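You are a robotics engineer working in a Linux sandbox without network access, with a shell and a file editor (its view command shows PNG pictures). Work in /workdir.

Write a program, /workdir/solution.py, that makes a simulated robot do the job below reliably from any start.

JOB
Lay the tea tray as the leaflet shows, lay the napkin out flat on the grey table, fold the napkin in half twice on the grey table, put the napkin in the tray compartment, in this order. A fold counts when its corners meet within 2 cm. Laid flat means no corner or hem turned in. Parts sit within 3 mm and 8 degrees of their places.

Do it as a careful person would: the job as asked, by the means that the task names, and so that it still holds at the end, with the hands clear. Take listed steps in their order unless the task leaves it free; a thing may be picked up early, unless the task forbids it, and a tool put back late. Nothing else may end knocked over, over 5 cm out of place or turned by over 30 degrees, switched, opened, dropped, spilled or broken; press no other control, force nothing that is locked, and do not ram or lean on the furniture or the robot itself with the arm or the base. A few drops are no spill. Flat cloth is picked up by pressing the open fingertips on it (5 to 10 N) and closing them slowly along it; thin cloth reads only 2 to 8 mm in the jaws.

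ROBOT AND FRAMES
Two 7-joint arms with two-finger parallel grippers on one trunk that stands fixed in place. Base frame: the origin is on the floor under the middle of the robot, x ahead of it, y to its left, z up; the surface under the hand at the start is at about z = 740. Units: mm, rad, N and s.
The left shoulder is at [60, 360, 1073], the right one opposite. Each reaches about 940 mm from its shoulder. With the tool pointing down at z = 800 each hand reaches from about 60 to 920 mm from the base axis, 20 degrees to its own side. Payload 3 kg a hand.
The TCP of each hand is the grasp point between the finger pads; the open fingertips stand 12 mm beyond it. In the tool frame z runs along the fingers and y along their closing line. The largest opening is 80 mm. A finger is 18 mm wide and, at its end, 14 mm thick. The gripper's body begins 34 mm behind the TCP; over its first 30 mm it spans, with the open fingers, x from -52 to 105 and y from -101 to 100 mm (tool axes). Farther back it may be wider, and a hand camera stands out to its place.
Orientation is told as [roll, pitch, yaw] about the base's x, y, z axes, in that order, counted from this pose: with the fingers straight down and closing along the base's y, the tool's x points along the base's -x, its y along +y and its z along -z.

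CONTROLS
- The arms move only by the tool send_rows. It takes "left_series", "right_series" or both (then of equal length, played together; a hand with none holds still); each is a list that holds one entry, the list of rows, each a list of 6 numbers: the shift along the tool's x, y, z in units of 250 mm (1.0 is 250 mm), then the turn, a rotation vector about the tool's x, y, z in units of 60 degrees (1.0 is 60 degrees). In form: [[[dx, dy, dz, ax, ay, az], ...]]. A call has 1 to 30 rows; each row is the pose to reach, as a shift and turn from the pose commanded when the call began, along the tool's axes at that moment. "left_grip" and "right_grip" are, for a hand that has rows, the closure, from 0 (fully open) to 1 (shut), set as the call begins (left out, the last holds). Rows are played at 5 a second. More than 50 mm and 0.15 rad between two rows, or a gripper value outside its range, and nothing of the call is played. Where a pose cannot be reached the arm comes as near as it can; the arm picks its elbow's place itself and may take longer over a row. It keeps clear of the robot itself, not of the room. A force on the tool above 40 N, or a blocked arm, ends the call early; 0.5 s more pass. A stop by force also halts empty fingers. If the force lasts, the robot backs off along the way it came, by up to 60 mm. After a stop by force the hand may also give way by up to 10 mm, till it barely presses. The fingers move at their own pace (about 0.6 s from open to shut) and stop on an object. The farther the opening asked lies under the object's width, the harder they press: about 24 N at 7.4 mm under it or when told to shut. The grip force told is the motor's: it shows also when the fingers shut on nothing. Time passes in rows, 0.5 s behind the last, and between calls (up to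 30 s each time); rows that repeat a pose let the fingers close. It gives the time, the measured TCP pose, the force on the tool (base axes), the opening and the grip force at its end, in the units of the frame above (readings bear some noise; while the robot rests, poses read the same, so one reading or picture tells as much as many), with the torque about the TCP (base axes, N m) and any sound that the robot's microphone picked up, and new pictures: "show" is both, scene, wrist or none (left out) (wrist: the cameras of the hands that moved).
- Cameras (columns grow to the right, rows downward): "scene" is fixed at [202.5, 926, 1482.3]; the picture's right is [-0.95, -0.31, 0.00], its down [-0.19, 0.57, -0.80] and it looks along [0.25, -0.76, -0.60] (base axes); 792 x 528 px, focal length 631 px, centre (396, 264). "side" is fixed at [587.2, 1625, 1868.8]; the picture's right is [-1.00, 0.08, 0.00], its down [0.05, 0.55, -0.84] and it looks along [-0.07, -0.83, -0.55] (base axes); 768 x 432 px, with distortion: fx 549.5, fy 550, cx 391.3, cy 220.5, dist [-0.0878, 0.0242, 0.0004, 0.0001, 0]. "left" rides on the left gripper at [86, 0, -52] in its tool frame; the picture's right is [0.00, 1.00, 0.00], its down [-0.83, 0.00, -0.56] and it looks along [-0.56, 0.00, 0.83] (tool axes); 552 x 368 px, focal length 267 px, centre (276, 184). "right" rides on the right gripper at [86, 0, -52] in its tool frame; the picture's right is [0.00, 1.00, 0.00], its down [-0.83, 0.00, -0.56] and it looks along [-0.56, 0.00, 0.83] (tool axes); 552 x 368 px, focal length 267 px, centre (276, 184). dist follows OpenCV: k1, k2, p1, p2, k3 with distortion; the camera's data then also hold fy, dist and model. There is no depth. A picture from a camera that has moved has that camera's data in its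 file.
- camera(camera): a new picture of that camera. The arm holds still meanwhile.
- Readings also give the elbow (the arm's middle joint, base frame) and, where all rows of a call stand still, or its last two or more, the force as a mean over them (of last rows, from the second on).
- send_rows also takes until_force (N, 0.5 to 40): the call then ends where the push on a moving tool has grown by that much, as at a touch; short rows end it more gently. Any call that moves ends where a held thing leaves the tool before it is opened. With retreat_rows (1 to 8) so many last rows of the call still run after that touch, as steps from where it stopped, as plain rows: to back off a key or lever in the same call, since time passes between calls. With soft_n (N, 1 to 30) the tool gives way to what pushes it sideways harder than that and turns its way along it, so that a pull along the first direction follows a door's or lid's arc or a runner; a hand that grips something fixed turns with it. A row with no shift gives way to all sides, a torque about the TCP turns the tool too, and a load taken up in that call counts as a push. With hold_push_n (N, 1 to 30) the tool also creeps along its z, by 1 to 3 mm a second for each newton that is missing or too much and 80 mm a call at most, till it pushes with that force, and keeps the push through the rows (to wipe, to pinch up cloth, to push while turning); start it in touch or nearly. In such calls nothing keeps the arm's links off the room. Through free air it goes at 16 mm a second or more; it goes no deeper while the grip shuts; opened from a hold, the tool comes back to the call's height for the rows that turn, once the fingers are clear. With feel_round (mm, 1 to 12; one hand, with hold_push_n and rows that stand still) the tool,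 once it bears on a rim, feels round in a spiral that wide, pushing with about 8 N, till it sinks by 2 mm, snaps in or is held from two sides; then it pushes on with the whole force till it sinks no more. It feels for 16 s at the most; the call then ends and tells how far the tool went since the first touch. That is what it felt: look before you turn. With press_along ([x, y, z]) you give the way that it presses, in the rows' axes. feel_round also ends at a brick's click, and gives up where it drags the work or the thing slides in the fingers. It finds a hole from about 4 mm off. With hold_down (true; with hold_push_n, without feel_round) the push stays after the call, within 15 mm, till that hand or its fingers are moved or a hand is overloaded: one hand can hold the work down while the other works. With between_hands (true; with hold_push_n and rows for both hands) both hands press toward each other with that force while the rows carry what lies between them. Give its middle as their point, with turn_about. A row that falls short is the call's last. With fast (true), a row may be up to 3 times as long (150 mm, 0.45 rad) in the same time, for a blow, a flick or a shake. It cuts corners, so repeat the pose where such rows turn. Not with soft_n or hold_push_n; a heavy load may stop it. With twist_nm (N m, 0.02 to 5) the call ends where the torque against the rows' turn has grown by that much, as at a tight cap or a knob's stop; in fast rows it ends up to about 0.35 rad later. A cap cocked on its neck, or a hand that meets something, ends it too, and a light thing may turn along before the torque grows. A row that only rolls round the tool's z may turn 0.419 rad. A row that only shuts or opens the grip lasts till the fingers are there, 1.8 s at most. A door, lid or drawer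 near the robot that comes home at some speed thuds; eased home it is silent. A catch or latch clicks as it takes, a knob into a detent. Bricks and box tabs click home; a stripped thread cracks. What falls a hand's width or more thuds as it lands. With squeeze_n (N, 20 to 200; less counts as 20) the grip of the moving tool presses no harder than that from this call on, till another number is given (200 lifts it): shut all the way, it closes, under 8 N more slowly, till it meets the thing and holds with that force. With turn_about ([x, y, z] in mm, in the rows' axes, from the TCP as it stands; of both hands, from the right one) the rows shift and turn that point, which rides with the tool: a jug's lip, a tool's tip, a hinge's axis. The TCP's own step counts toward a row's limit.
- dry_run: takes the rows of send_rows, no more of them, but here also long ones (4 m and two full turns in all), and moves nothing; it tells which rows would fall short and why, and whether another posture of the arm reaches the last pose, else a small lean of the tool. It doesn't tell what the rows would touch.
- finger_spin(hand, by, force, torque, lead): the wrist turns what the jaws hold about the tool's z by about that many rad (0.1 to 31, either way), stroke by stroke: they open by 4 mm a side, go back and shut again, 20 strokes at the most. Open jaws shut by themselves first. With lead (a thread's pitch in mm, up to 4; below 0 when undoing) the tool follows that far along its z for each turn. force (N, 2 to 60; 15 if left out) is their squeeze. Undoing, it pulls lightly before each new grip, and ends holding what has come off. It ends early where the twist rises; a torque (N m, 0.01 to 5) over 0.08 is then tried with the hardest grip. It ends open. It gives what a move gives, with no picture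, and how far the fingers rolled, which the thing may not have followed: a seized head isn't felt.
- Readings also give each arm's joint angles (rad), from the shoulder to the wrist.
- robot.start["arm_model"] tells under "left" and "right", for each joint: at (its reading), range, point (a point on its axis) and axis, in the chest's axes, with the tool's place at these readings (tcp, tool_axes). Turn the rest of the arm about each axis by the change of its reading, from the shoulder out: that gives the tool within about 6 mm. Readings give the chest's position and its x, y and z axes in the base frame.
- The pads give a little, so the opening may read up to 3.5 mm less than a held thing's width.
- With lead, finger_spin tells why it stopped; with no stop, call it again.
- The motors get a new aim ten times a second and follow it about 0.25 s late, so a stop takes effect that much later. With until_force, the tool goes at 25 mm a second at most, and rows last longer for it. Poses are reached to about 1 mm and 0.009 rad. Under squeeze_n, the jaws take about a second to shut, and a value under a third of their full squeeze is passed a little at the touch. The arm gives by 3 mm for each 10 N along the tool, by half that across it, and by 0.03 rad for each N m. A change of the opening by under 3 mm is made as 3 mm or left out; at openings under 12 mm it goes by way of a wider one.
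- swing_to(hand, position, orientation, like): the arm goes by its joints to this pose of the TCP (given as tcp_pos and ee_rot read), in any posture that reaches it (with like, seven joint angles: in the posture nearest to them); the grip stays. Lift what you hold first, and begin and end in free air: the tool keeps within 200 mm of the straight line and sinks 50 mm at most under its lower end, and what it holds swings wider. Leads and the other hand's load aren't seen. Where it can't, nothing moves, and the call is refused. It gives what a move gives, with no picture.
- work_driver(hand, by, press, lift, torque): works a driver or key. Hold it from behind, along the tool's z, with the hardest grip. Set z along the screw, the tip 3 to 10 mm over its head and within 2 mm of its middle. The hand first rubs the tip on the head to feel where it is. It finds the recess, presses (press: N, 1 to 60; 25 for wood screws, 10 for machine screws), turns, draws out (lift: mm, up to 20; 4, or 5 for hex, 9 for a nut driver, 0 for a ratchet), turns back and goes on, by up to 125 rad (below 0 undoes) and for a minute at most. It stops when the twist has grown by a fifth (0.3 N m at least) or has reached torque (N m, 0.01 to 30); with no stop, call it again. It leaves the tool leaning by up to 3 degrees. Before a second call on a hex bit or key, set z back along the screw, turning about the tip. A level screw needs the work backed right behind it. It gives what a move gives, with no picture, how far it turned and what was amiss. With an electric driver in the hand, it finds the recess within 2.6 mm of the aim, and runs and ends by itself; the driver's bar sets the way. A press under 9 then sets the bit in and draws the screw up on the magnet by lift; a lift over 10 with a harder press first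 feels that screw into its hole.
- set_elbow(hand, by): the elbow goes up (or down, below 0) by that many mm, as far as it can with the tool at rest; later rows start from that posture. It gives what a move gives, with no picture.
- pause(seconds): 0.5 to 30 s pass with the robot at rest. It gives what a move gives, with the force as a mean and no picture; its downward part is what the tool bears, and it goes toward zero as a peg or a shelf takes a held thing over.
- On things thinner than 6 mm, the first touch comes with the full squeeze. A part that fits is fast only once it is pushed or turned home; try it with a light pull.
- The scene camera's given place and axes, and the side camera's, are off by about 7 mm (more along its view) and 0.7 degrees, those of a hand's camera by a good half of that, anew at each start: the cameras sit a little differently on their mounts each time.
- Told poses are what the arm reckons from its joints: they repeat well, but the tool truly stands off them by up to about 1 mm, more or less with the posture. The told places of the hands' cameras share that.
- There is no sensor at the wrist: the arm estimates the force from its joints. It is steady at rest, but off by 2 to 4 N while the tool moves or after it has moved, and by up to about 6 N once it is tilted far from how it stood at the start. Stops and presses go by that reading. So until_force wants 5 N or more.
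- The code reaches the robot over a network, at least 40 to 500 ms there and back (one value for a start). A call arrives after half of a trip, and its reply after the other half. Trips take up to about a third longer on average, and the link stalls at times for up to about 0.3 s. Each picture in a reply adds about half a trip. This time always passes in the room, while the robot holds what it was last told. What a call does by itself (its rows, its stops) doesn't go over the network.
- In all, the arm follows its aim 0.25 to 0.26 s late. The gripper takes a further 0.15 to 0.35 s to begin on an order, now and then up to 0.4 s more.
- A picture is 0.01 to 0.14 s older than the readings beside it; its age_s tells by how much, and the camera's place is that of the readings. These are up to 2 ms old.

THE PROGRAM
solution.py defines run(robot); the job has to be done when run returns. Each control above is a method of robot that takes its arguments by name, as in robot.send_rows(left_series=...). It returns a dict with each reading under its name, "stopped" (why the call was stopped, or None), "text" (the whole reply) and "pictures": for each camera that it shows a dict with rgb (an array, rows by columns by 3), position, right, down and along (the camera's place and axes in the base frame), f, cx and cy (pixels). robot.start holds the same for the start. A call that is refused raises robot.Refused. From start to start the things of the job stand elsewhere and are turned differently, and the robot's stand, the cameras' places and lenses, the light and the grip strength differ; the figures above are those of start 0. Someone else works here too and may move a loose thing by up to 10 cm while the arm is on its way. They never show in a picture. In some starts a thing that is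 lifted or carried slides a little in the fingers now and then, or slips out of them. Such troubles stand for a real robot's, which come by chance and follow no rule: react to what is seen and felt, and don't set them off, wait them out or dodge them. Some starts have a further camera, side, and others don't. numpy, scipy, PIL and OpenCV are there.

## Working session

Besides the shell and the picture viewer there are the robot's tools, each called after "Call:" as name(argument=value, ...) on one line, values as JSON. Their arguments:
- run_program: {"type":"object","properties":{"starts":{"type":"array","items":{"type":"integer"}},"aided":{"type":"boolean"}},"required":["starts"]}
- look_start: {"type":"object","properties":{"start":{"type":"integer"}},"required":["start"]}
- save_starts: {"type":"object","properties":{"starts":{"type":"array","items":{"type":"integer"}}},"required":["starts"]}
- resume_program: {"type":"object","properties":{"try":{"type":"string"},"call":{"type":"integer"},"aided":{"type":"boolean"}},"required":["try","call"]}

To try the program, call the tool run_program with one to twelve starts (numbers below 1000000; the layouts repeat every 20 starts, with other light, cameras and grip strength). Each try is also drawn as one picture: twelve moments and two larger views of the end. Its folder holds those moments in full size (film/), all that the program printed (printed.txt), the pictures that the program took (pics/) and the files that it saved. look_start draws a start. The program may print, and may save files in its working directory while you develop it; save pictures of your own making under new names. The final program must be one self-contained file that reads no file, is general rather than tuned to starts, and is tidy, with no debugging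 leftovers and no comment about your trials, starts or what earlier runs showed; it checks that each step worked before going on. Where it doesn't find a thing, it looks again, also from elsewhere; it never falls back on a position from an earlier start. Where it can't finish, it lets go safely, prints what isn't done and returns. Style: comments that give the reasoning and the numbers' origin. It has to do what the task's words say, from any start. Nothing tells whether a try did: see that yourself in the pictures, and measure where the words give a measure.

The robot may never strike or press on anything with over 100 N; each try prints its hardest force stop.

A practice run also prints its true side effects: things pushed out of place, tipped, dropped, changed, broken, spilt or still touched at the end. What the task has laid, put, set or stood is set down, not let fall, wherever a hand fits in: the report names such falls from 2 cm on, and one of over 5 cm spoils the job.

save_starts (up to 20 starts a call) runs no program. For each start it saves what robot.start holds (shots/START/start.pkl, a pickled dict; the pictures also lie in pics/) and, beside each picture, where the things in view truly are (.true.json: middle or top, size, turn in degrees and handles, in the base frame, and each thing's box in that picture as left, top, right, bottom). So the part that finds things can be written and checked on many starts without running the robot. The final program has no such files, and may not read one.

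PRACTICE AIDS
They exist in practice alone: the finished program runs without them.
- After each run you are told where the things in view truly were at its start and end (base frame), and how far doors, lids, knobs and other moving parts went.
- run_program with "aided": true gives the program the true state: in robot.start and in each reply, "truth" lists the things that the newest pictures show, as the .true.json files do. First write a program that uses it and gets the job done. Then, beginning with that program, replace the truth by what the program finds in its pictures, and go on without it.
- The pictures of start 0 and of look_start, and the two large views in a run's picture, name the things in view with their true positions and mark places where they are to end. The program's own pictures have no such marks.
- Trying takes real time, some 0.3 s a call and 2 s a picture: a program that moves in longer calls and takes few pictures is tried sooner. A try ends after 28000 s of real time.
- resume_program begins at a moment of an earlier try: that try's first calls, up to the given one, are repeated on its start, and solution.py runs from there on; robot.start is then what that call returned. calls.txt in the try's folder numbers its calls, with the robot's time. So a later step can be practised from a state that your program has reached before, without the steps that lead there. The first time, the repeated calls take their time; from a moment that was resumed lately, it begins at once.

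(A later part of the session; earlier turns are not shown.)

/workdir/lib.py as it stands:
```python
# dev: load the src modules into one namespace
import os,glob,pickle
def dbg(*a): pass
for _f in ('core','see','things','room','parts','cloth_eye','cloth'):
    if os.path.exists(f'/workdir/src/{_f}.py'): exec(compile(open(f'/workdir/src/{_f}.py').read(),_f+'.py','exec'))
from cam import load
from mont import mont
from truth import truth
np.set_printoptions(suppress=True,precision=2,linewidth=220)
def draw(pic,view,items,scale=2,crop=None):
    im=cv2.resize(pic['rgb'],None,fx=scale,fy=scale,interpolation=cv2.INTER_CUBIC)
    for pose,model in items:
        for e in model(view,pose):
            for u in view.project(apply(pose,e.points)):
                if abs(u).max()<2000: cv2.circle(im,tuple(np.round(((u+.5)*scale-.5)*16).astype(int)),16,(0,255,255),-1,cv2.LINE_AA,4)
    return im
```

```bash
cd /workdir && grep -n -E '^DO scrape' runs/151_start91/out.txt | head -3; a=$(grep -n -E '^DO scrape' runs/151_start91/out.txt | head -1 | cut -d: -f1); sed -n "$a,$((a+30))p" runs/151_start91/out.txt | grep -v camera | cut -c1-170 | head -26; python3 tops.py 151 91 "6:26" 0.6 7
```

```text
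547:DO scrape 4 45 ['right'] [([491.0, 213.0], [-191.0, 0.0])]
814:DO scrape 3 42.5 ['right'] [([461.0, 235.0], [-161.0, 0.0])]
848:DO scrape 5 41.2 ['right'] [([412.0, 156.0], [-112.0, 0.0])]
DO scrape 4 45 ['right'] [([491.0, 213.0], [-191.0, 0.0])]
  #383 swing_to {'hand': 'right', 'like': [np.float64(0.14133271367979852), 0.3, 0.0, 2.0, 0.0, 0.8, np.float64(0.1413327136797984)]}  R[552.7,-289.0,1089.3][0.0,0.6,0.0]
  #384 send_rows   L[552.8,420.8,1088.8][0.0,0.6,0.0] w79.8 F[0.7,-0.4,-0.2] t619.4   rt952 
  #385 swing_to {'hand': 'right', 'like': [np.float64(0.9260287334455444), 0.3, 0.0, 2.0, 0.0, 0.8, np.float64(-2.2155639201442483)]}  R[491.5,213.5,889.9][0.0,0.0,-3.14]
  #386 send_rows   R[490.4,212.6,838.6][0.0,0.0,-3.14] w80.0 F[0.2,-1.9,-1.4] t625.6   rt959 
  #387 send_rows {'right_grip': 0.0}  R[491.3,213.9,757.6][-0.0,-0.0,-3.14] w80.0 F[2.5,-0.2,-0.5] t627.5   rt963 
  #388 send_rows   R[491.2,214.2,753.4][0.0,0.0,-3.14] w80.0 F[1.6,-2.3,4.6] t629.0   rt966 
  #389 send_rows {'hold_push_n': 6}  R[491.1,214.1,753.3][0.0,0.0,-3.14] w80.0 F[1.97,-1.5,5.55] t630.2   rt969 
  #390 send_rows {'hold_push_n': 6}  R[301.1,214.0,753.3][0.0,0.0,-3.14] w80.0 F[3.5,-2.1,6.4] t634.5   rt983 
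  #391 send_rows {'hold_push_n': 6}  R[301.1,213.9,753.3][0.0,0.0,3.14] w80.0 F[3.42,-2.0,6.44] t636.0   rt988 
  #392 send_rows {'hold_push_n': 6}  R[337.6,213.7,753.4][0.0,0.0,-3.14] w80.0 F[-0.2,-0.1,3.8] t638.0   rt996 
  #393 send_rows   R[338.6,212.3,839.8][0.0,-0.0,-3.14] w80.0 F[1.8,-0.1,-0.4] t640.6   rt1005 
  #394 send_rows   R[339.0,211.9,889.9][0.0,-0.0,-3.14] w80.0 F[2.1,-1.5,-1.3] t641.9   rt1009 
  #395 swing_to {'hand': 'right', 'like': [np.float64(0.14133271367979852), 0.3, 0.0, 2.0, 0.0, 0.8, np.float64(0.1413327136797984)]}  R[552.2,-290.6,1088.9][-0.0,0.6,-0.
  #396 swing_to {'hand': 'left', 'like': [np.float64(0.3025133957609255), 0.3, 0.0, 2.0, 0.0, 0.8, np.float64(0.30251339576092573)]}  L[529.6,213.4,890.1][0.0,0.0,0.0] w7
  #397 send_rows   L[530.8,213.3,838.3][0.0,0.0,0.0] w79.8 F[1.3,0.6,-0.1] t649.5   rt1017 
  #398 send_rows {'left_grip': 0.0}  L[530.1,213.1,758.3][-0.0,-0.0,0.0] w79.8 F[-1.2,-0.8,2.2] t651.4   rt1020 
  #399 send_rows   L[529.7,213.3,752.2][0.0,0.0,-0.0] w79.8 F[0.2,0.4,2.6] t652.8   rt1023 
  #400 send_rows {'hold_push_n': 6}  L[530.1,213.2,752.2][0.0,0.0,0.0] w79.6 F[-0.39,0.41,5.29] t654.0   rt1025 
  #401 send_rows {'hold_push_n': 6}  L[561.3,212.7,752.5][0.0,0.0,0.0] w79.8 F[0.1,-1.2,1.1] t655.5 stopped in row 5 (left hand): the force on the tool passed its limit a
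  #402 send_rows {'hold_push_n': 6}  L[563.2,213.0,752.5][0.0,0.0,0.0] w80.0 F[-0.7,-1.0,0.7] t656.7 stopped in row 2 (left hand): the force on the tool passed its limit 
  #403 send_rows {'hold_push_n': 6}  L[567.9,213.0,752.2][0.0,0.0,0.0] w79.8 F[-0.9,0.0,0.1] t657.8 stopped in row 3 (left hand): the force on the tool passed its limit a
  #404 send_rows {'hold_push_n': 6}  L[570.2,211.9,752.4][0.0,0.0,0.0] w80.0 F[-0.8,1.3,0.8] t658.9 stopped in row 3 (left hand): the force on the tool passed its limit a
  #405 send_rows   L[569.7,212.1,841.9][0.0,0.0,0.0] w79.8 F[0.6,0.2,-1.2] t661.1   rt1032 
  #406 send_rows {'left_grip': 0.0}  L[569.6,212.0,890.1][0.0,0.0,0.0] w79.8 F[-0.1,-0.6,-0.5] t662.2   rt1034 
  #407 swing_to {'hand': 'left', 'like': [np.float64(-0.007485787395517896), 0.3, 0.0, 2.0, 0.0, 0.8, np.float64(-0.007485787395517896)]}  L[460.9,363.2,1053.1][0.0,0.06,
```

View /workdir/v/a.jpg

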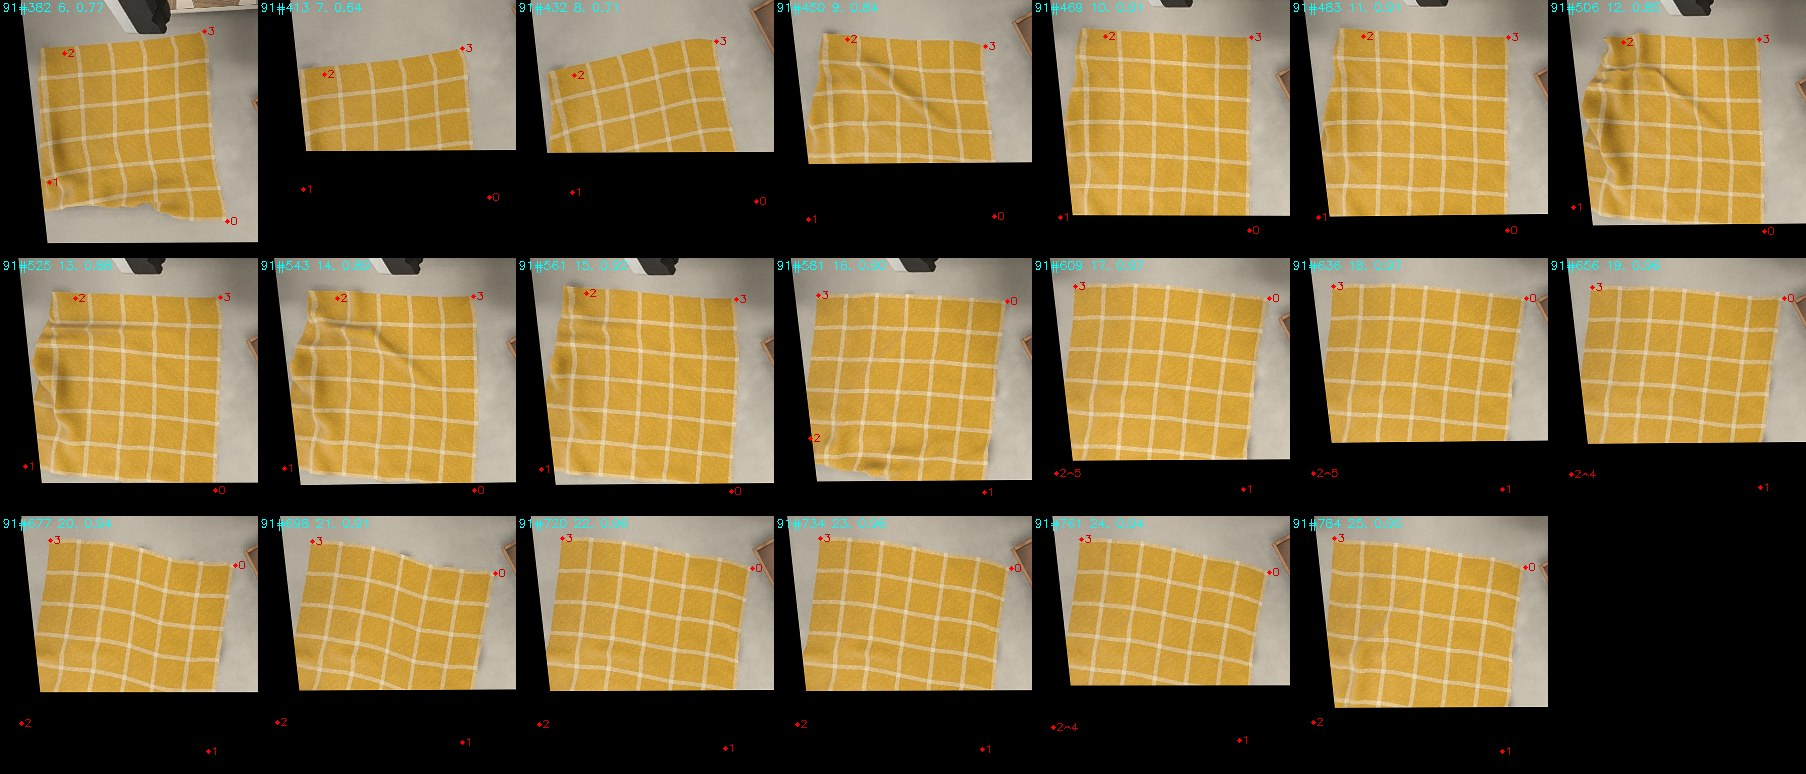

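```bash
cd /workdir && grep -E '^(SEE|NAP|DO |PLACE|TABLE|SURVEY)' runs/151_start91/out.txt | cut -c1-150 | awk '/^PLACE|^TABLE|^SURVEY/{print} /^SEE (6|7|16|17|18|19) /{c=3} c>0{print;c--}'; grep -c nostance runs/151_start91/out.txt; a=$(grep -n -E '^DO scrape 3 42.5' runs/151_start91/out.txt | head -1 | cut -d: -f1); sed -n "$a,$((a+26))p" runs/151_start91/out.txt | grep hold_push | cut -c1-140; for s in 87 89 86 73 80 81 75 72; do echo "$s $(grep -E '^SHUT ' runs/151_start$s/out.txt | tail -1)  $(grep -E '^PIC hang' runs/151_start$s/out.txt | tail -2 | head -1) $(grep STATE runs/151_start$s/out.txt | tail -1 | cut -c1-18)"; done; cat src/parts.py
```

```text
PLACE [558. 188.] 26.9
PLACE [564. 164.] 4.4
PLACE [558. 188.] 26.9
SEE 6 call 382 spread 0.808 [([685, 349], 0.0), ([417, 348], 1.0), ([400, 45], 1.0), ([713, 81], 1.0)]
NAP [[396, 42, 741], [462, 338, 742], [676, 314, 741], [713, 80, 741]] 0.77 762.0 [303.3 215.3 236.9 319.3] 
DO scrape 4 45 ['right'] [([491.0, 213.0], [-191.0, 0.0])]
SEE 7 call 413 spread 0.461 [([494, 350], 0.0), ([348, 344], 0.0), ([348, 61], 0.14), ([530, 86], 1.0)]
NAP [[282, 39, 668], [295, 348, 638], [488, 314, 741], [530, 84, 741]] 0.64 755.0 [310.7 221.4 233.8 262.4] 
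DO drag (2, 3) 143.2 ['right', 'left'] [([359.0, 75.0], [18.0, -45.0]), ([517.0, 91.0], [96.0, -29.0])]
SEE 16 call 581 spread 0.965 [([674, 337], 1.0), ([404, 364], 0.0), ([347, 61], 1.0), ([662, 27], 1.0)]
NAP [[662, 23, 741], [344, 62, 741], [434, 351, 741], [672, 339, 741]] 0.9 756.0 [320.4 302.7 238.3 316.2] 
DO scrape 3 42.5 ['right'] [([461.0, 235.0], [-161.0, 0.0])]
SEE 17 call 609 spread 0.971 [([653, 337], 1.0), ([349, 372], 0.86), ([348, 53], 0.02), ([630, 21], 1.0)]
NAP [[631, 17, 741], [313, 60, 741], [339, 372, 746], [652, 340, 741]] 0.97 747.0 [320.9 313.1 314.7 323.7] 
DO scrape 5 41.2 ['right'] [([412.0, 156.0], [-112.0, 0.0])]
SEE 18 call 636 spread 0.882 [([621, 337], 1.0), ([348, 370], -0.0), ([347, 43], 0.6), ([600, 19], 1.0)]
NAP [[602, 16, 741], [283, 57, 741], [309, 371, 746], [621, 338, 741]] 0.97 747.0 [321.6 315.1 313.8 322.6] 
DO drag ('pleat', np.int64(0), 1) 35 ['left', 'right'] [([357.0, 78.0], [-25.0, 2.0]), ([597.0, 55.0], [25.0, -2.0])]
SEE 19 call 656 spread 0.868 [([622, 332], 1.0), ([348, 368], 0.14), ([348, 44], 0.6), ([603, 20], 1.0)]
NAP [[603, 15, 741], [287, 54, 741], [310, 370, 745], [621, 335, 741]] 0.96 747.0 [318.4 316.9 313.  320.5] 
DO drag ('pleat', np.int64(0), 0.65) 33.5 ['left', 'right'] [([612.0, 137.0], [25.0, -3.0]), ([350.0, 166.0], [-25.0, 3.0])]
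11
  #588 send_rows {'hold_push_n': 6}  R[461.8,236.1,753.3][0.0,0.0,3.14] w79.6 F[2.76,-2.81,5.39] t984.8   rt1641 
  #589 send_rows {'hold_push_n': 6}  R[300.6,235.2,753.3][0.0,0.0,3.14] w79.6 F[3.5,-0.7,4.8] t988.5   rt1651 
  #590 send_rows {'hold_push_n': 6}  R[300.6,235.3,753.3][0.0,0.0,3.14] w79.6 F[3.43,-0.85,5.86] t989.9   rt1654 
  #591 send_rows {'hold_push_n': 6}  R[338.4,235.8,753.2][0.0,0.0,3.14] w79.6 F[-0.8,-1.2,7.4] t992.0   rt1660 
  #599 send_rows {'hold_push_n': 6}  L[530.3,234.5,753.6][0.0,0.0,-0.0] w80.0 F[0.23,-2.41,5.15] t1007.7   rt1682 
  #600 send_rows {'hold_push_n': 6}  L[661.4,235.9,753.4][0.0,0.0,0.01] w80.0 F[-0.7,-0.1,4.7] t1010.8   rt1693 
87 SHUT ['r', 'l'] off [1.0, 1.4] w [2.9, 2.8] draw [-22, 33, 31, -23] lat [-5, 1, 1, -5]  PIC hang w 2.9 HANG [184, 156, 157, 160] STATE skew 15.9 as
89 SHUT ['r', 'l'] off [0.2, 1.0] w [2.6, 2.0] draw [-13, 24, 31, -17] lat [18, 7, 13, 23]  PIC hang w 2.6 HANG [182, 158, 147, 159] STATE skew 8.45 as
86 SHUT ['r', 'l'] off [0.7, 1.5] w [2.8, 2.5] draw [-29, 25, 25, -29] lat [4, -1, -2, 0]  PIC hang w 2.8 HANG [169, 166, 156, 157] STATE skew 3.65 as
73 SHUT ['r', 'l'] off [0.5, 1.2] w [2.7, 2.5] draw [-29, 29, 26, -28] lat [5, 5, 3, 3]  PIC hang w 2.7 HANG [166, 166, 160, 157] STATE skew 2.66 as
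80 SHUT ['r', 'l'] off [1.5, 0.8] w [3.0, 2.1] draw [-28, 30, 29, -28] lat [1, 6, 3, -1]  PIC hang w 3.0 HANG [167, 166, 163, 160] STATE skew 3.33 as
81 SHUT ['r', 'l'] off [0.9, 1.2] w [3.4, 2.3] draw [30, -26, -26, 29] lat [1, 3, 3, 1]  PIC hang w 3.4 HANG [159, 159, 165, 165] STATE skew 3.73 as
75 SHUT ['r', 'l'] off [0.9, 1.3] w [2.9, 2.7] draw [-28, 28, 25, -27] lat [3, 0, -1, 0]  PIC hang w 2.9 HANG [168, 165, 157, 158] STATE skew -0.2 as
72 SHUT ['r', 'l'] off [0.6, 1.4] w [2.6, 2.6] draw [-23, 17, 27, -26] lat [-1, -8, -3, -2]  PIC hang w 2.6 HANG [175, 171, 159, 159] STATE skew 6.85 as


# ---------------------------------------------------------------- laying the tray

HOVER = 115.0  # from this far above, the camera sees past a held part to its seat
GRASP_GAP, RELEASE_GAP = 14.0, 7.0  # how much wider than a part the jaws are to take it and to let it go


Held = namedtuple("Held", "hand part width pose")  # the pose is the part's, in the tool frame


def grips(part):
    """For each pitch about the closing line: the pitch, the width between the pads, and the tool's poses in the part's frame."""
    spins = np.radians([0, 15, -15, 30, -30, 180, 165, 195, 150, 210] if part is TEAPOT else np.arange(0, 360, 15))
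    for width, height, least, most in part.holds:
        for pitch in np.radians(np.unique(np.outer(range(least, most + 1, 9), (1, -1)))):
            # The pads' middle is 3 mm beyond the TCP.
            yield pitch, width, [drawn_back(Pose(height * UP, attitude(spin, pitch * heading(spin))), 3) for spin in spins]


class TeaSet:
    """Lays the tray. The right hand seats every part; one it cannot take upright is first stood on the table for it."""

    def __init__(self, room):
        self.room = room
        self.held = None

    def lay(self):
        tries, trouble = Counter(), "it would not sit right"
        while part := next((part for part in SEATS if part not in self.room.seated), None):
            tries[part] += 1
            if tries[part] > 14:
                raise Failed(f"the {part.name} is not in its place: {trouble}")
            try:
                self.advance(part)
            except Failed as failure:
                trouble = str(failure)
                dbg("FAILED", trouble)

    def look_over(self):
        """Makes sure that the top parts of both stacks still sit, and lays anew what does not."""
        room = self.room
        room.overview()
        for part in (LID, CUP):
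            # Measured against a seat that is now hidden, the error is larger than when it was laid.
            if not self.check(part, 5, 8):
                print(f"The {part.name} has come out of its place and is laid anew.")
        self.lay()

    def advance(self, part):
        """Brings the part one move nearer to its seat."""
        room = self.room
        self.put_aside()
        self.find(part)
        self.inspect(RIGHT if room.parts[part].p[1] < LOOKOUT[LEFT].p[1] - HANDS_APART else LEFT, part)
        if room.sits(part, 5, 15) and self.check(part):
            return
        hand, grasp, width, spot = self.plan(part)
        room.go(OTHER[hand], LOOKOUT[OTHER[hand]])
        self.pick(hand, part, grasp, width)
        self.place(spot)
        if spot is None:
            self.check(part)

    def still_held(self):
        if self.held and self.room.width(self.held.hand) < self.held.width - 6:
            self.held = None
        return self.held

    def put_aside(self):
        """Stands a part that is still in a hand on the table."""
        if self.still_held():
            self.place(self.free_spot(self.held.hand, self.room.pose(self.held.hand).p))

    # ------------------------------------------------------------ seeing

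    def find(self, part):
        room = self.room
        room.overview()
        if part not in room.parts:
            room.false_leads = []
        # Fingers, or taller things, may hide it from the lookouts.
        for y, x in itertools.product((450, 130, -200), (600, 400)):
            if part in room.parts:
                return
            hand = LEFT if y > 0 else RIGHT
            room.go(OTHER[hand], LOOKOUT[OTHER[hand]])
            room.find_parts(room.look_round(hand, vec(x, y, TABLE), 280))
        if part not in room.parts:
            raise Failed("it is not to be seen")

    def hide_others(self, views, part):
        """Masks the parts that stand nearer to the camera than this one."""
        middle = apply(self.room.parts[part], part.middle)
        for view, (other, pose) in itertools.product(views, self.room.parts.items()):
            if norm(apply(pose, other.middle) - view.camera.p) < norm(middle - view.camera.p) - 1:
                other.hide(view, pose)
        return views

    def inspect(self, hand, part):
        room = self.room
        middle = apply(room.parts[part], part.middle)
        views = self.hide_others(room.look_round(hand, middle, HOVER + 25), part)
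        # From the lookout a disc looks much the same either way up, so all the ways it may lie are tried anew.
        score, pose = max(settle(views, part, [room.parts.pop(part)], room.ground),
                          recognise(views, part, middle[:2], room.ground), key=first)
        if score < 0.6:
            chart = Chart(middle, vec(150, 150), 3.0)
            score, pose = max((score, pose), find_part(views, part, chart, room.on_table(chart.points), room.ground), key=first)
        dbg("INSPECT", hand, part.name, score, off(part, pose))
        if score < 0.45:
            room.false_leads = room.false_leads[-2:] + [middle]
            raise Failed("it is no longer where it was seen")
        room.parts[part] = pose

    def check(self, part, mm=2.6, degrees=3.5):
        """Measures whether a part sits in its seat. The task allows 3 mm; caught on the seat's rim it tilts by 4 degrees."""
        room = self.room
        views = self.hide_others(room.look_round(RIGHT, apply(room.parts[part], part.middle), HOVER + 35, (-0.6, 0.6)), part)
        free = fit(views, room.parts[part], part.seated_edges, FREE, (9, 5, 3, 2))
        level = fit(views, upright(part, free), part.seated_edges, UPRIGHT, (3, 2))
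        free_score, level_score = (likeness(views, pose, part, part.seated_edges) for pose in (free, level))
        room.parts[part] = level if level_score > 0.85 * free_score else free
        dbg("CHECK", part.name, free_score, level_score, off(part, free), off(part, level), "seat", local(room.seat(part), room.parts[part].p), room.sits(part, mm, degrees))
        room.seated.discard(part)
        if max(free_score, level_score) < 0.45:
            del room.parts[part]
        elif room.sits(part, mm, degrees):
            room.seated.add(part)
        return part in room.seated

    def in_hand(self):
        """Measures the held part anew, as it may have slid between the pads; gives the view and its pose in the tool."""
        if not self.still_held():
            raise Failed("it slipped out of the fingers")
        hand, part, _, held = self.held
        view, found = self.room.look(hand), [(0.25, held)]
        slides = box(np.arange(-8, 9, 2), [0], np.arange(-4, 13, 2)) @ view.tool.R.T
        for swing in (None, 0, 0.2, -0.2, 0.45, -0.45):
            guess = compose(nudged(view.tool, vec(0, 0, 0, 0, swing or 0, 0)), held)
            if swing is not None:
                guess = scan([view], guess, part.edges, slides, over=7)[1]
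            pose = fit([view], guess, part.edges, FREE / 3, (8, 4, 3, 2))
            # Only a knock swings it about the closing line, so that has to fit far better than a slide.
            found.append((likeness([view], pose, part) * (0.55 if swing else 1), compose(inverse(view.tool), pose)))
            if found[-1][0] > 0.65:
                break
        dbg("HELD", part.name, vec(*map(first, found[1:])) * 100, "slid", apply(best_of(found), part.middle) - apply(held, part.middle), off(part, compose(view.tool, best_of(found))))
        self.held = self.held._replace(pose=best_of(found))
        return view, self.held.pose

    # ------------------------------------------------------------ planning

    def merit(self, hand, pose, opening, obstacles):
        """How good a pose is to take or leave a part at; minus infinity if the hand cannot be there."""
        lean, hover = norm(lean_of(-pose.R[:, 2])), drawn_back(pose, HOVER)
        if lean > 1.1 or (ease := min(comfort(hand, pose), comfort(hand, hover))) < 0:
            return -np.inf
        if SIDE[hand] * (pose.p[1] - LOOKOUT[OTHER[hand]].p[1]) < HANDS_APART and arm_gap({**LOOKOUT, hand: hover}, 80) < 60:
            return -np.inf
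        corners = hand_corners(pose, opening)
        heights = corners[:, 2] - self.room.ground(corners)  # the first four are the fingertips'
        room = min(clearance(pose, opening, obstacles), 3 * heights[:4].min(), heights[4:].min() - 2, 16)
        strain = 2 * lean ** 2 + 3 * lean ** 4 + 0.1 * yaw_and_lean(hand, pose)[2]
        return np.sqrt(room) + ease - strain if room > 1 else -np.inf

    def leave_pose(self, held, spot):
        """The best (merit, tool pose) that puts the held part in its seat, or on a spot as nearly upright as the hand can."""
        room, part, tool = self.room, held.part, inverse(held.pose)
        place = room.seat(part) if spot is None else Pose(spot, np.eye(3))
        obstacles = room.obstacles(part, "napkin")
        if spot is None:  # what lies right under the part is its seat, not in the way
            obstacles = obstacles[norm((obstacles - place.p)[:, :2]) > 30]
        spins = [0] if part is TEAPOT and spot is None else np.radians(np.arange(0, 360, 10))
        for tilt in [0] if spot is None else sorted(np.linspace(-np.pi, np.pi, 37), key=abs):
            R = turn(tilt * tool.R[:, 1])
            lying = compose(Pose(at(-R @ part.middle, -(part.points @ R[2]).min()), R), tool)
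            poses = [compose(nudged(place, vec(0, 0, 0, 0, 0, spin)), lying) for spin in spins]
            merit, pose = max(((self.merit(held.hand, pose, held.width + RELEASE_GAP, obstacles), pose) for pose in poses), key=first)
            if merit > -np.inf:
                return merit - 25 * abs(tilt), pose
        return -np.inf, None

    def free_spot(self, hand, near):
        """Level ground with room around it, that this hand and the right one both reach."""
        room = self.room
        spots = room.chart.points[::4, ::4].reshape(-1, 2)
        good = (outside(room.table, TABLE_HALF, spots) < -65) & (abs(outside(room.board, BOARD_HALF, spots)) > 36)
        good &= outside(room.tray, TRAY_HALF, spots) > 0
        for reacher in (hand, RIGHT):
            good &= abs(norm(spots - SHOULDER[reacher][:2]) - 540) < 195
            good &= SIDE[reacher] * (spots[:, 1] - LOOKOUT[OTHER[reacher]].p[1]) > HANDS_APART + 10
        if not good.any():
            raise Failed("there is no room to stand it on the table")
        spots = spots[good]
        room_round = np.minimum(cKDTree(room.obstacles()[:, :2]).query(spots)[0], -outside(room.table, TABLE_HALF, spots))
        spot = spots[np.argmax(np.minimum(room_round, 100) - 0.05 * norm(spots - near[:2]))]
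        return at(spot, room.ground(spot))

    def options(self, part, hand, spot, obstacles):
        """The ways, each with its merit, in which a hand can take the part to a spot."""
        pose = self.room.parts[part]
        if part is not TEAPOT:  # a round part has no front; this way one closing line is level
            pose = Pose(pose.p, tipped(lean_of(pose.R[:, 2])) @ turn(bearing(pose.R[:, 2]) * UP))
        for pitch, width, tools in grips(part):
            leaving = None
            for tool in tools if spot is not None or (pitch == 0 and tilt_of(pose) < 0.6) else []:
                taking = self.merit(hand, compose(pose, tool), min(width + GRASP_GAP, 80), obstacles)
                if taking > -np.inf:
                    if leaving is None or part is TEAPOT:
                        leaving = self.leave_pose(Held(hand, part, width, inverse(tool)), spot)[0]
                    if leaving > -np.inf:
                        yield taking + leaving, (hand, compose(pose, tool), width, spot)

    def plan(self, part):
        """The hand, its pose on the part, the part's width there, and the spot to stand it on (None: its seat)."""
        room = self.room
        for obstacles in (room.obstacles(part), room.obstacles(part, "napkin")):  # at a pinch the napkin gives way
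            for moves in ([(RIGHT, None)], ((hand, self.free_spot(hand, room.parts[part].p)) for hand in HANDS)):
                if options := [option for move in moves for option in self.options(part, *move, obstacles)]:
                    dbg("PLAN", part.name, best_of(options)[::3], max(options, key=first)[0], yaw_and_lean(*best_of(options)[:2]))
                    return best_of(options)
        raise Failed("no hand can take it as it lies")

    # ------------------------------------------------------------ handling

    def pick(self, hand, part, grasp, width):
        room = self.room
        room.go(hand, drawn_back(grasp, HOVER), opening=80)
        # Someone may have moved the part meanwhile: look once more above it, and again round it before closing.
        for back, options in ((50, {"opening": width + GRASP_GAP}), (0, {"until_force": 8}), (0, None)):
            view = self.hide_others([room.look(hand)], part)[0]
            seen = fit([view], room.parts[part], part.edges, vec(3, 3, 0.3, 1e-5, 1e-5, 1e-5), (9, 5, 3))
            dbg("NEAR", back, likeness([view], seen, part), seen.p - room.parts[part].p)
            there = likeness([view], seen, part) > 0.3 and norm(seen.p - room.parts[part].p) < 6
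            if not there or (options and not room.move({hand: [drawn_back(grasp, back)] * 2}, step=30, **options)):
                room.move({hand: drawn_back(grasp, HOVER)}, step=20)
                raise Failed("it is not where the fingers came to take it")
        room.rest([hand], 3, opening=0)
        if abs(room.width(hand) - width + 1) > 4.5:
            room.rest([hand], 2, opening=max(room.width(hand), width) + RELEASE_GAP)
            room.move({hand: drawn_back(grasp, HOVER)}, step=20)
            raise Failed("the fingers did not close on it")
        self.held = Held(hand, part, width, compose(inverse(room.pose(hand)), room.parts.pop(part)))
        room.false_leads = []
        room.move({hand: shifted(drawn_back(room.pose(hand), 25), 15 * UP)}, step=15)

    def place(self, spot):
        """Stands the held part on `spot`, or with None in its seat."""
        room, (hand, part, width, _) = self.room, self.held
        held = self.in_hand()[1]
        goal = self.leave_pose(self.held, spot)[1]
        if goal is None:
            raise Failed("it has shifted too far in the fingers")
        place = compose(goal, held)
        room.go(hand, shifted(goal, (HOVER if spot is None else 40) * UP), load=apply(held, part.points))
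        view, held = self.in_hand()
        if spot is None:
            self.aim(view, part, held)
            place = room.seat(part) if part is TEAPOT else Pose(room.seat(part).p, place.R)
        goal = compose(place, inverse(held))
        # Stop just above the seat's rim, so that the last move is short and hence exact.
        entry = shifted(goal, (12 + (part.pieces[0][:, 2].max() if spot is None else 0)) * UP)
        room.move({hand: [entry] * 2}, step=20)
        if self.still_held():
            room.move({hand: shifted(goal, -6 * UP)}, step=2.5, until_force=6)
        standing = compose(room.pose(hand), held)
        dbg("DOWN", part.name, standing.p - place.p)
        if not self.still_held() or (spot is None and standing.p[2] > place.p[2] + 5.5):
            room.move({hand: shifted(entry, 20 * UP)}, step=15)
            raise Failed("it does not go into its seat" if self.held else "it slipped out of the fingers")
        room.rest([hand], 2, opening=width + RELEASE_GAP)
        self.held, room.parts[part] = None, standing
        room.move({hand: [drawn_back(room.pose(hand), back) for back in (10, 30, 75)]}, step=25)

    def aim(self, view, part, held):
        """Measures the seat in the picture that shows the held part, so that the camera's errors cancel."""
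        room, support = self.room, SEATS[part][0]
        part.hide(view, compose(view.tool, held))
        for other in set(room.parts) - {support} - ({TEAPOT} if support is INFUSER else set()):
            other.hide(view, room.parts[other])
        before, model = (room.tray, tray_edges) if support is None else (room.parts[support], support.seated_edges)
        seen = fit([view], before, model, LEVEL, (7, 4, 2))
        dbg("AIM", agreement([view], seen, model), seen.p - before.p, off(support or "tray", seen))
        if agreement([view], seen, model)[0] < 0.4:
            room.seated.discard(support)
            raise Failed("its seat is no longer where it was seen")
        if support is None:
            room.tray = seen
        else:
            room.parts[support] = seen
```

```bash
cd /workdir && sed -n 1,175p src/room.py; grep -n -E '^(TRAY_|COMPARTMENT|TABLE_HALF|LEAFLET_|BOARD_)' src/things.py
```

```text
# ---------------------------------------------------------------- the room


def eye_pose(target, distance, yaw=0.0, tilt=0.0):
    """The tool's pose at which its camera looks at `target`, `tilt` ahead of straight down."""
    R = attitude(yaw, (CAMERA_PITCH - tilt) * heading(yaw))
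    return Pose(target - distance * (R @ CAMERA.R)[:, 2] - R @ CAMERA.p, R)


# Between them these two views cover the table's front half. A hand with nothing to do waits here.
LOOKOUT = {LEFT: eye_pose(vec(510, 420, TABLE), 440), RIGHT: eye_pose(vec(510, -290, TABLE), 440)}
HANDS_APART = 230.0  # two half widths of a hand, and some air


def hand_boxes(opening):
    """Fingers, palm, camera and wrist as boxes: least and greatest x, half width in y, and z of the front face."""
    finger = opening / 2
    return vec([-9, 9, finger + 14.5, TIP], [-11, 11, finger + 21, -6], [-11, 11, finger + 27, -14], [-20, 20, 101, -34],
               [-32, 32, 102, -42], [-52, 0, 18, -43], [0, 115, 20, -46], [-55, 55, 55, -100])


def clearance(pose, opening, points, radii=0.0, enough=50):
    """The least distance from the hand to these points or balls, up to `enough`; below zero they are in its way."""
    near = norm(points - drawn_back(pose, 130).p) - radii < 180 + enough
    x, y, z = local(pose, points[near]).T
    x_low, x_high, half, front = hand_boxes(opening).T[..., None]
    back = np.where(front > -100, -115, -280)
    beyond = np.stack([np.maximum(x_low - x, x - x_high), abs(y) - half, np.maximum(z - front, back - z)], -1)
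    distances = norm(np.maximum(beyond, 0)) + np.minimum(beyond.max(-1), 0)
    return np.min(distances - np.broadcast_to(radii, near.shape)[near], initial=enough)


def hand_corners(pose, opening):
    return apply(pose, np.vstack([box((low, high), (-half, half), [z]) for low, high, half, z in hand_boxes(opening)]))


def arm_balls(hand, pose):
    """Centres and radii of balls that fill the arm from the hand up to the elbow. The forearm bulges inward."""
    (wrist, slope), top = wrist_of(hand, pose), drawn_back(pose, WRIST_BACK).p
    inward = SIDE[hand] * np.cross(pose.R[:, 2], unit(top - wrist))
    upward = np.sin(slope) * UP - np.cos(slope) * unit(at(wrist - SHOULDER[hand], 0))
    balls = [(drawn_back(pose, back).p, 52) for back in (110, 155, 200, 245)]
    balls += [(wrist + up * upward + aside * inward, radius) for up, aside, radius in
              ((0, 0, 56), (0, 75, 52), (70, 85, 42), (140, 80, 40), (210, 40, 58), (290, 0, 62), (393, 0, 100))]
    return map(np.array, zip(*balls))


def arm_gap(poses, opening):
    """The least distance between the two arms, with the hands at these poses."""
    balls = {hand: tuple(arm_balls(hand, poses[hand])) for hand in HANDS}
    (left, left_radii), (right, right_radii) = balls.values()
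    gaps = [np.min(norm(left[:, None] - right) - left_radii[:, None] - right_radii)]
    shell = np.vstack([box(np.linspace(low, high, 4), np.linspace(-half, half, 7), (z, z - 40))
                       for low, high, half, z in hand_boxes(opening)])
    for hand in HANDS:
        gaps.append(clearance(poses[OTHER[hand]], opening, apply(poses[hand], shell), enough=100))
        gaps.append(clearance(poses[OTHER[hand]], opening, *balls[hand], enough=100))
    return min(gaps)


def above(hand, point, height, yaw):
    """The pose that points at `point` from `height`, as nearly straight down as the arm's reach allows."""
    outward = unit((point - SHOULDER[hand])[:2])
    poses = [drawn_back(Pose(point, attitude(yaw, lean * outward)), height) for lean in np.linspace(-0.6, 0.6, 13)]
    return max(poses, key=lambda pose: min(comfort(hand, pose), 0.4) - 0.2 * norm(lean_of(-pose.R[:, 2])))


class Room(Arms):
    """Keeps track of where things are, and moves the hands clear of them."""

    def __init__(self, robot):
        super().__init__(robot)
        self.chart = Chart(vec(550, 0), vec(400, 850), 3.0)  # all that the arms reach
        self.mount, self.parts, self.seated = {}, {}, set()
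        self.table = self.leaflet = self.board = self.tray = None
        self.napkin = np.zeros((0, 3))
        self.false_leads = []  # places where the part now wanted seemed to be, but from close by was not

    # ------------------------------------------------------------ looking

    def look(self, hand):
        picture = self.robot.camera(camera=hand)["pictures"][hand]
        if hand not in self.mount:
            self.mount[hand] = rough_mount(picture)
        view = View(picture, self.mount[hand]).hide_fingers(self.width(hand))
        if self.leaflet:  # its pictures of the things must not pass for the things
            view.hide(self.leaflet_points())
        return view

    def vantage(self, hand, point, height, yaw):
        """As above(), but as much nearer to the lookout as keeps the hand off the wall and the leaflet."""
        obstacles = self.obstacles()
        poses = (above(hand, point + share * (LOOKOUT[hand].p - point), height * (1 - share), yaw) for share in np.arange(0, 1, 0.1))
        return next((pose for pose in poses if clearance(pose, 80, obstacles) > 20), LOOKOUT[hand])

    def look_round(self, hand, point, height, turns=(-0.8, 0.8)):
        """Pictures of a place from above it; turning the wrist takes the camera round it."""
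        yaws = bearing(point - SHOULDER[hand]) - SIDE[hand] * 0.3 + vec(*turns)
        now = yaw_and_lean(hand, self.pose(hand))[0]
        views = []
        for yaw in yaws if abs(yaws[0] - now) < abs(yaws[-1] - now) else yaws[::-1]:
            self.go(hand, self.vantage(hand, point, height, yaw), opening=80)
            views.append(self.look(hand))
        return views

    def survey(self):
        """Finds the table and what is on it, and the hand cameras' true mounts."""
        views = []
        for poses in ({hand: eye_pose(vec(690, 50 + 230 * SIDE[hand], TABLE), 490, tilt=0.45) for hand in HANDS}, LOOKOUT):
            self.move({hand: [pose, pose] for hand, pose in poses.items()}, opening=80)
            views += [self.look(hand) for hand in HANDS]
        chart, slopes = self.chart, self.chart.slopes(views, TABLE)
        # The robot's own base plate has an edge like the table's front, but beyond that comes the darker floor.
        bright = mean_seen([chart.lay(view, np.minimum(view.channels[LIGHT] / np.median(view.channels[LIGHT]), 0.9), TABLE) for view in views])
        front = grid((20, TABLE_HALF[1] - 100), 6) + vec(30 - TABLE_HALF[0], 0, 0)
        self.table = chart.best_pose(lambda R: chart.outline(slopes, TABLE_HALF, R) * chart.around(bright, front @ R.T), range(-4, 5))
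        self.find_tray(views)
        slopes *= self.bare_table(views)[..., None]

        def leaflet_foot(R):
            # Of all the lines on the leaflet, only its foot has plain table in front of it.
            rise, foot = chart.rising(slopes, R[:, 0]), vec(-LEAFLET_HALF[0], 0, 0)
            return (chart.around(rise, (grid((0, LEAFLET_HALF[1]), 3) + foot) @ R.T)
                    - chart.around(rise, (grid((6, LEAFLET_HALF[1]), 3) + foot - vec(16, 0, 0)) @ R.T))
        self.leaflet = chart.best_pose(leaflet_foot, range(-20, 21))
        self.find_board(views)
        for hand, name, model in ((LEFT, "board", board_edges), (RIGHT, "tray", tray_edges)):
            own = views[HANDS.index(hand)::2] + self.look_round(hand, getattr(self, name).p, 270, (-1.3, 0, 1.3))
            self.mount[hand], pose = fine_mount([view.picture for view in own], self.mount[hand], getattr(self, name), model)
            setattr(self, name, pose)
            self.go(hand, LOOKOUT[hand])
            dbg("MOUNT", hand, self.mount[hand] * [1, 1, 1, 57, 57, 57], off(name, pose))
        dbg("ROOM", off("table", self.table), off("leaflet", self.leaflet))

    def on_table(self, points, margin=15):
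        return outside(self.table, TABLE_HALF, points) < -margin

    def bare_table(self, views):
        """The chart's cells that are on the table and clear of the tray and the napkin."""
        return (self.on_table(self.chart.points) & (outside(self.tray, TRAY_HALF, self.chart.points) > 20)
                & ~grown(self.chart.share(views, "yellow", TABLE) > 0, 3))

    def find_tray(self, views):
        chart = self.chart
        wood = chart.share(views, "wood", TABLE + 16) * self.on_table(chart.points, 10)
        rough = chart.best_pose(lambda R: chart.around(wood, grid(TRAY_HALF, chart.cell) @ R.T), range(0, 180, 3))
        poses = [fit(views, nudged(rough, vec(0, 0, 0, 0, 0, way)), tray_edges, LEVEL, (12, 7, 4, 2)) for way in (0, np.pi)]
        # The outline is the same either way round; the rings tell which it is.
        self.tray = max(poses, key=lambda pose: sum(
            scan([view], pose, lambda *seen: tray_edges(*seen)[-4:], grid((9, 9), 1.5), 2.5)[0] for view in views))
        if chart.read(wood, apply(self.tray, grid(TRAY_HALF, 10))).mean() < 0.35:
            raise Failed("the tea tray is not to be seen")

    def find_board(self, views):
        chart = self.chart
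        allowed = self.bare_table(views) & (outside(self.leaflet, LEAFLET_HALF + vec(0, 60), chart.points) > 20)
        slopes = chart.slopes(views, TABLE + BOARD_TOP) * allowed[..., None]
        rough = chart.best_pose(lambda R: chart.outline(slopes, BOARD_HALF, R), range(-90, 90, 3))
        self.board = fit(views, rough, board_edges, LEVEL, (6, 3))

    def overview(self):
        """Looks from both lookouts, and searches anew for whatever is not where it was."""
        for hand in HANDS:
            self.go(hand, LOOKOUT[hand], opening=80)
        views = [self.look(hand) for hand in HANDS]
        riding = {part: compose(inverse(self.tray), self.parts[part]) for part in self.seated}
        self.tray = fit(views, self.tray, tray_edges, LEVEL, (5, 2))
        dbg("TRAY", agreement(views[1:], self.tray, tray_edges)[0], off("tray", self.tray))
        if agreement(views[1:], self.tray, tray_edges)[0] < 0.45:
            self.find_tray(views)
        self.parts.update({part: compose(self.tray, pose) for part, pose in riding.items()})
        self.find_napkin(views)
        self.find_parts(views)
7:TABLE_HALF, BOARD_HALF, TRAY_HALF, LEAFLET_HALF = vec(345, 637), vec(140, 90), vec(120, 162), vec(96, 210)
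8:BOARD_TOP, TRAY_FLOOR, TRAY_RIM, TRAY_WALL, LEAFLET_TOP = 8.0, 8.0, 24.0, 5.75, 265.0
10:COMPARTMENT_HALF, DIVIDER_Y = vec(113, 100), 52.0
```

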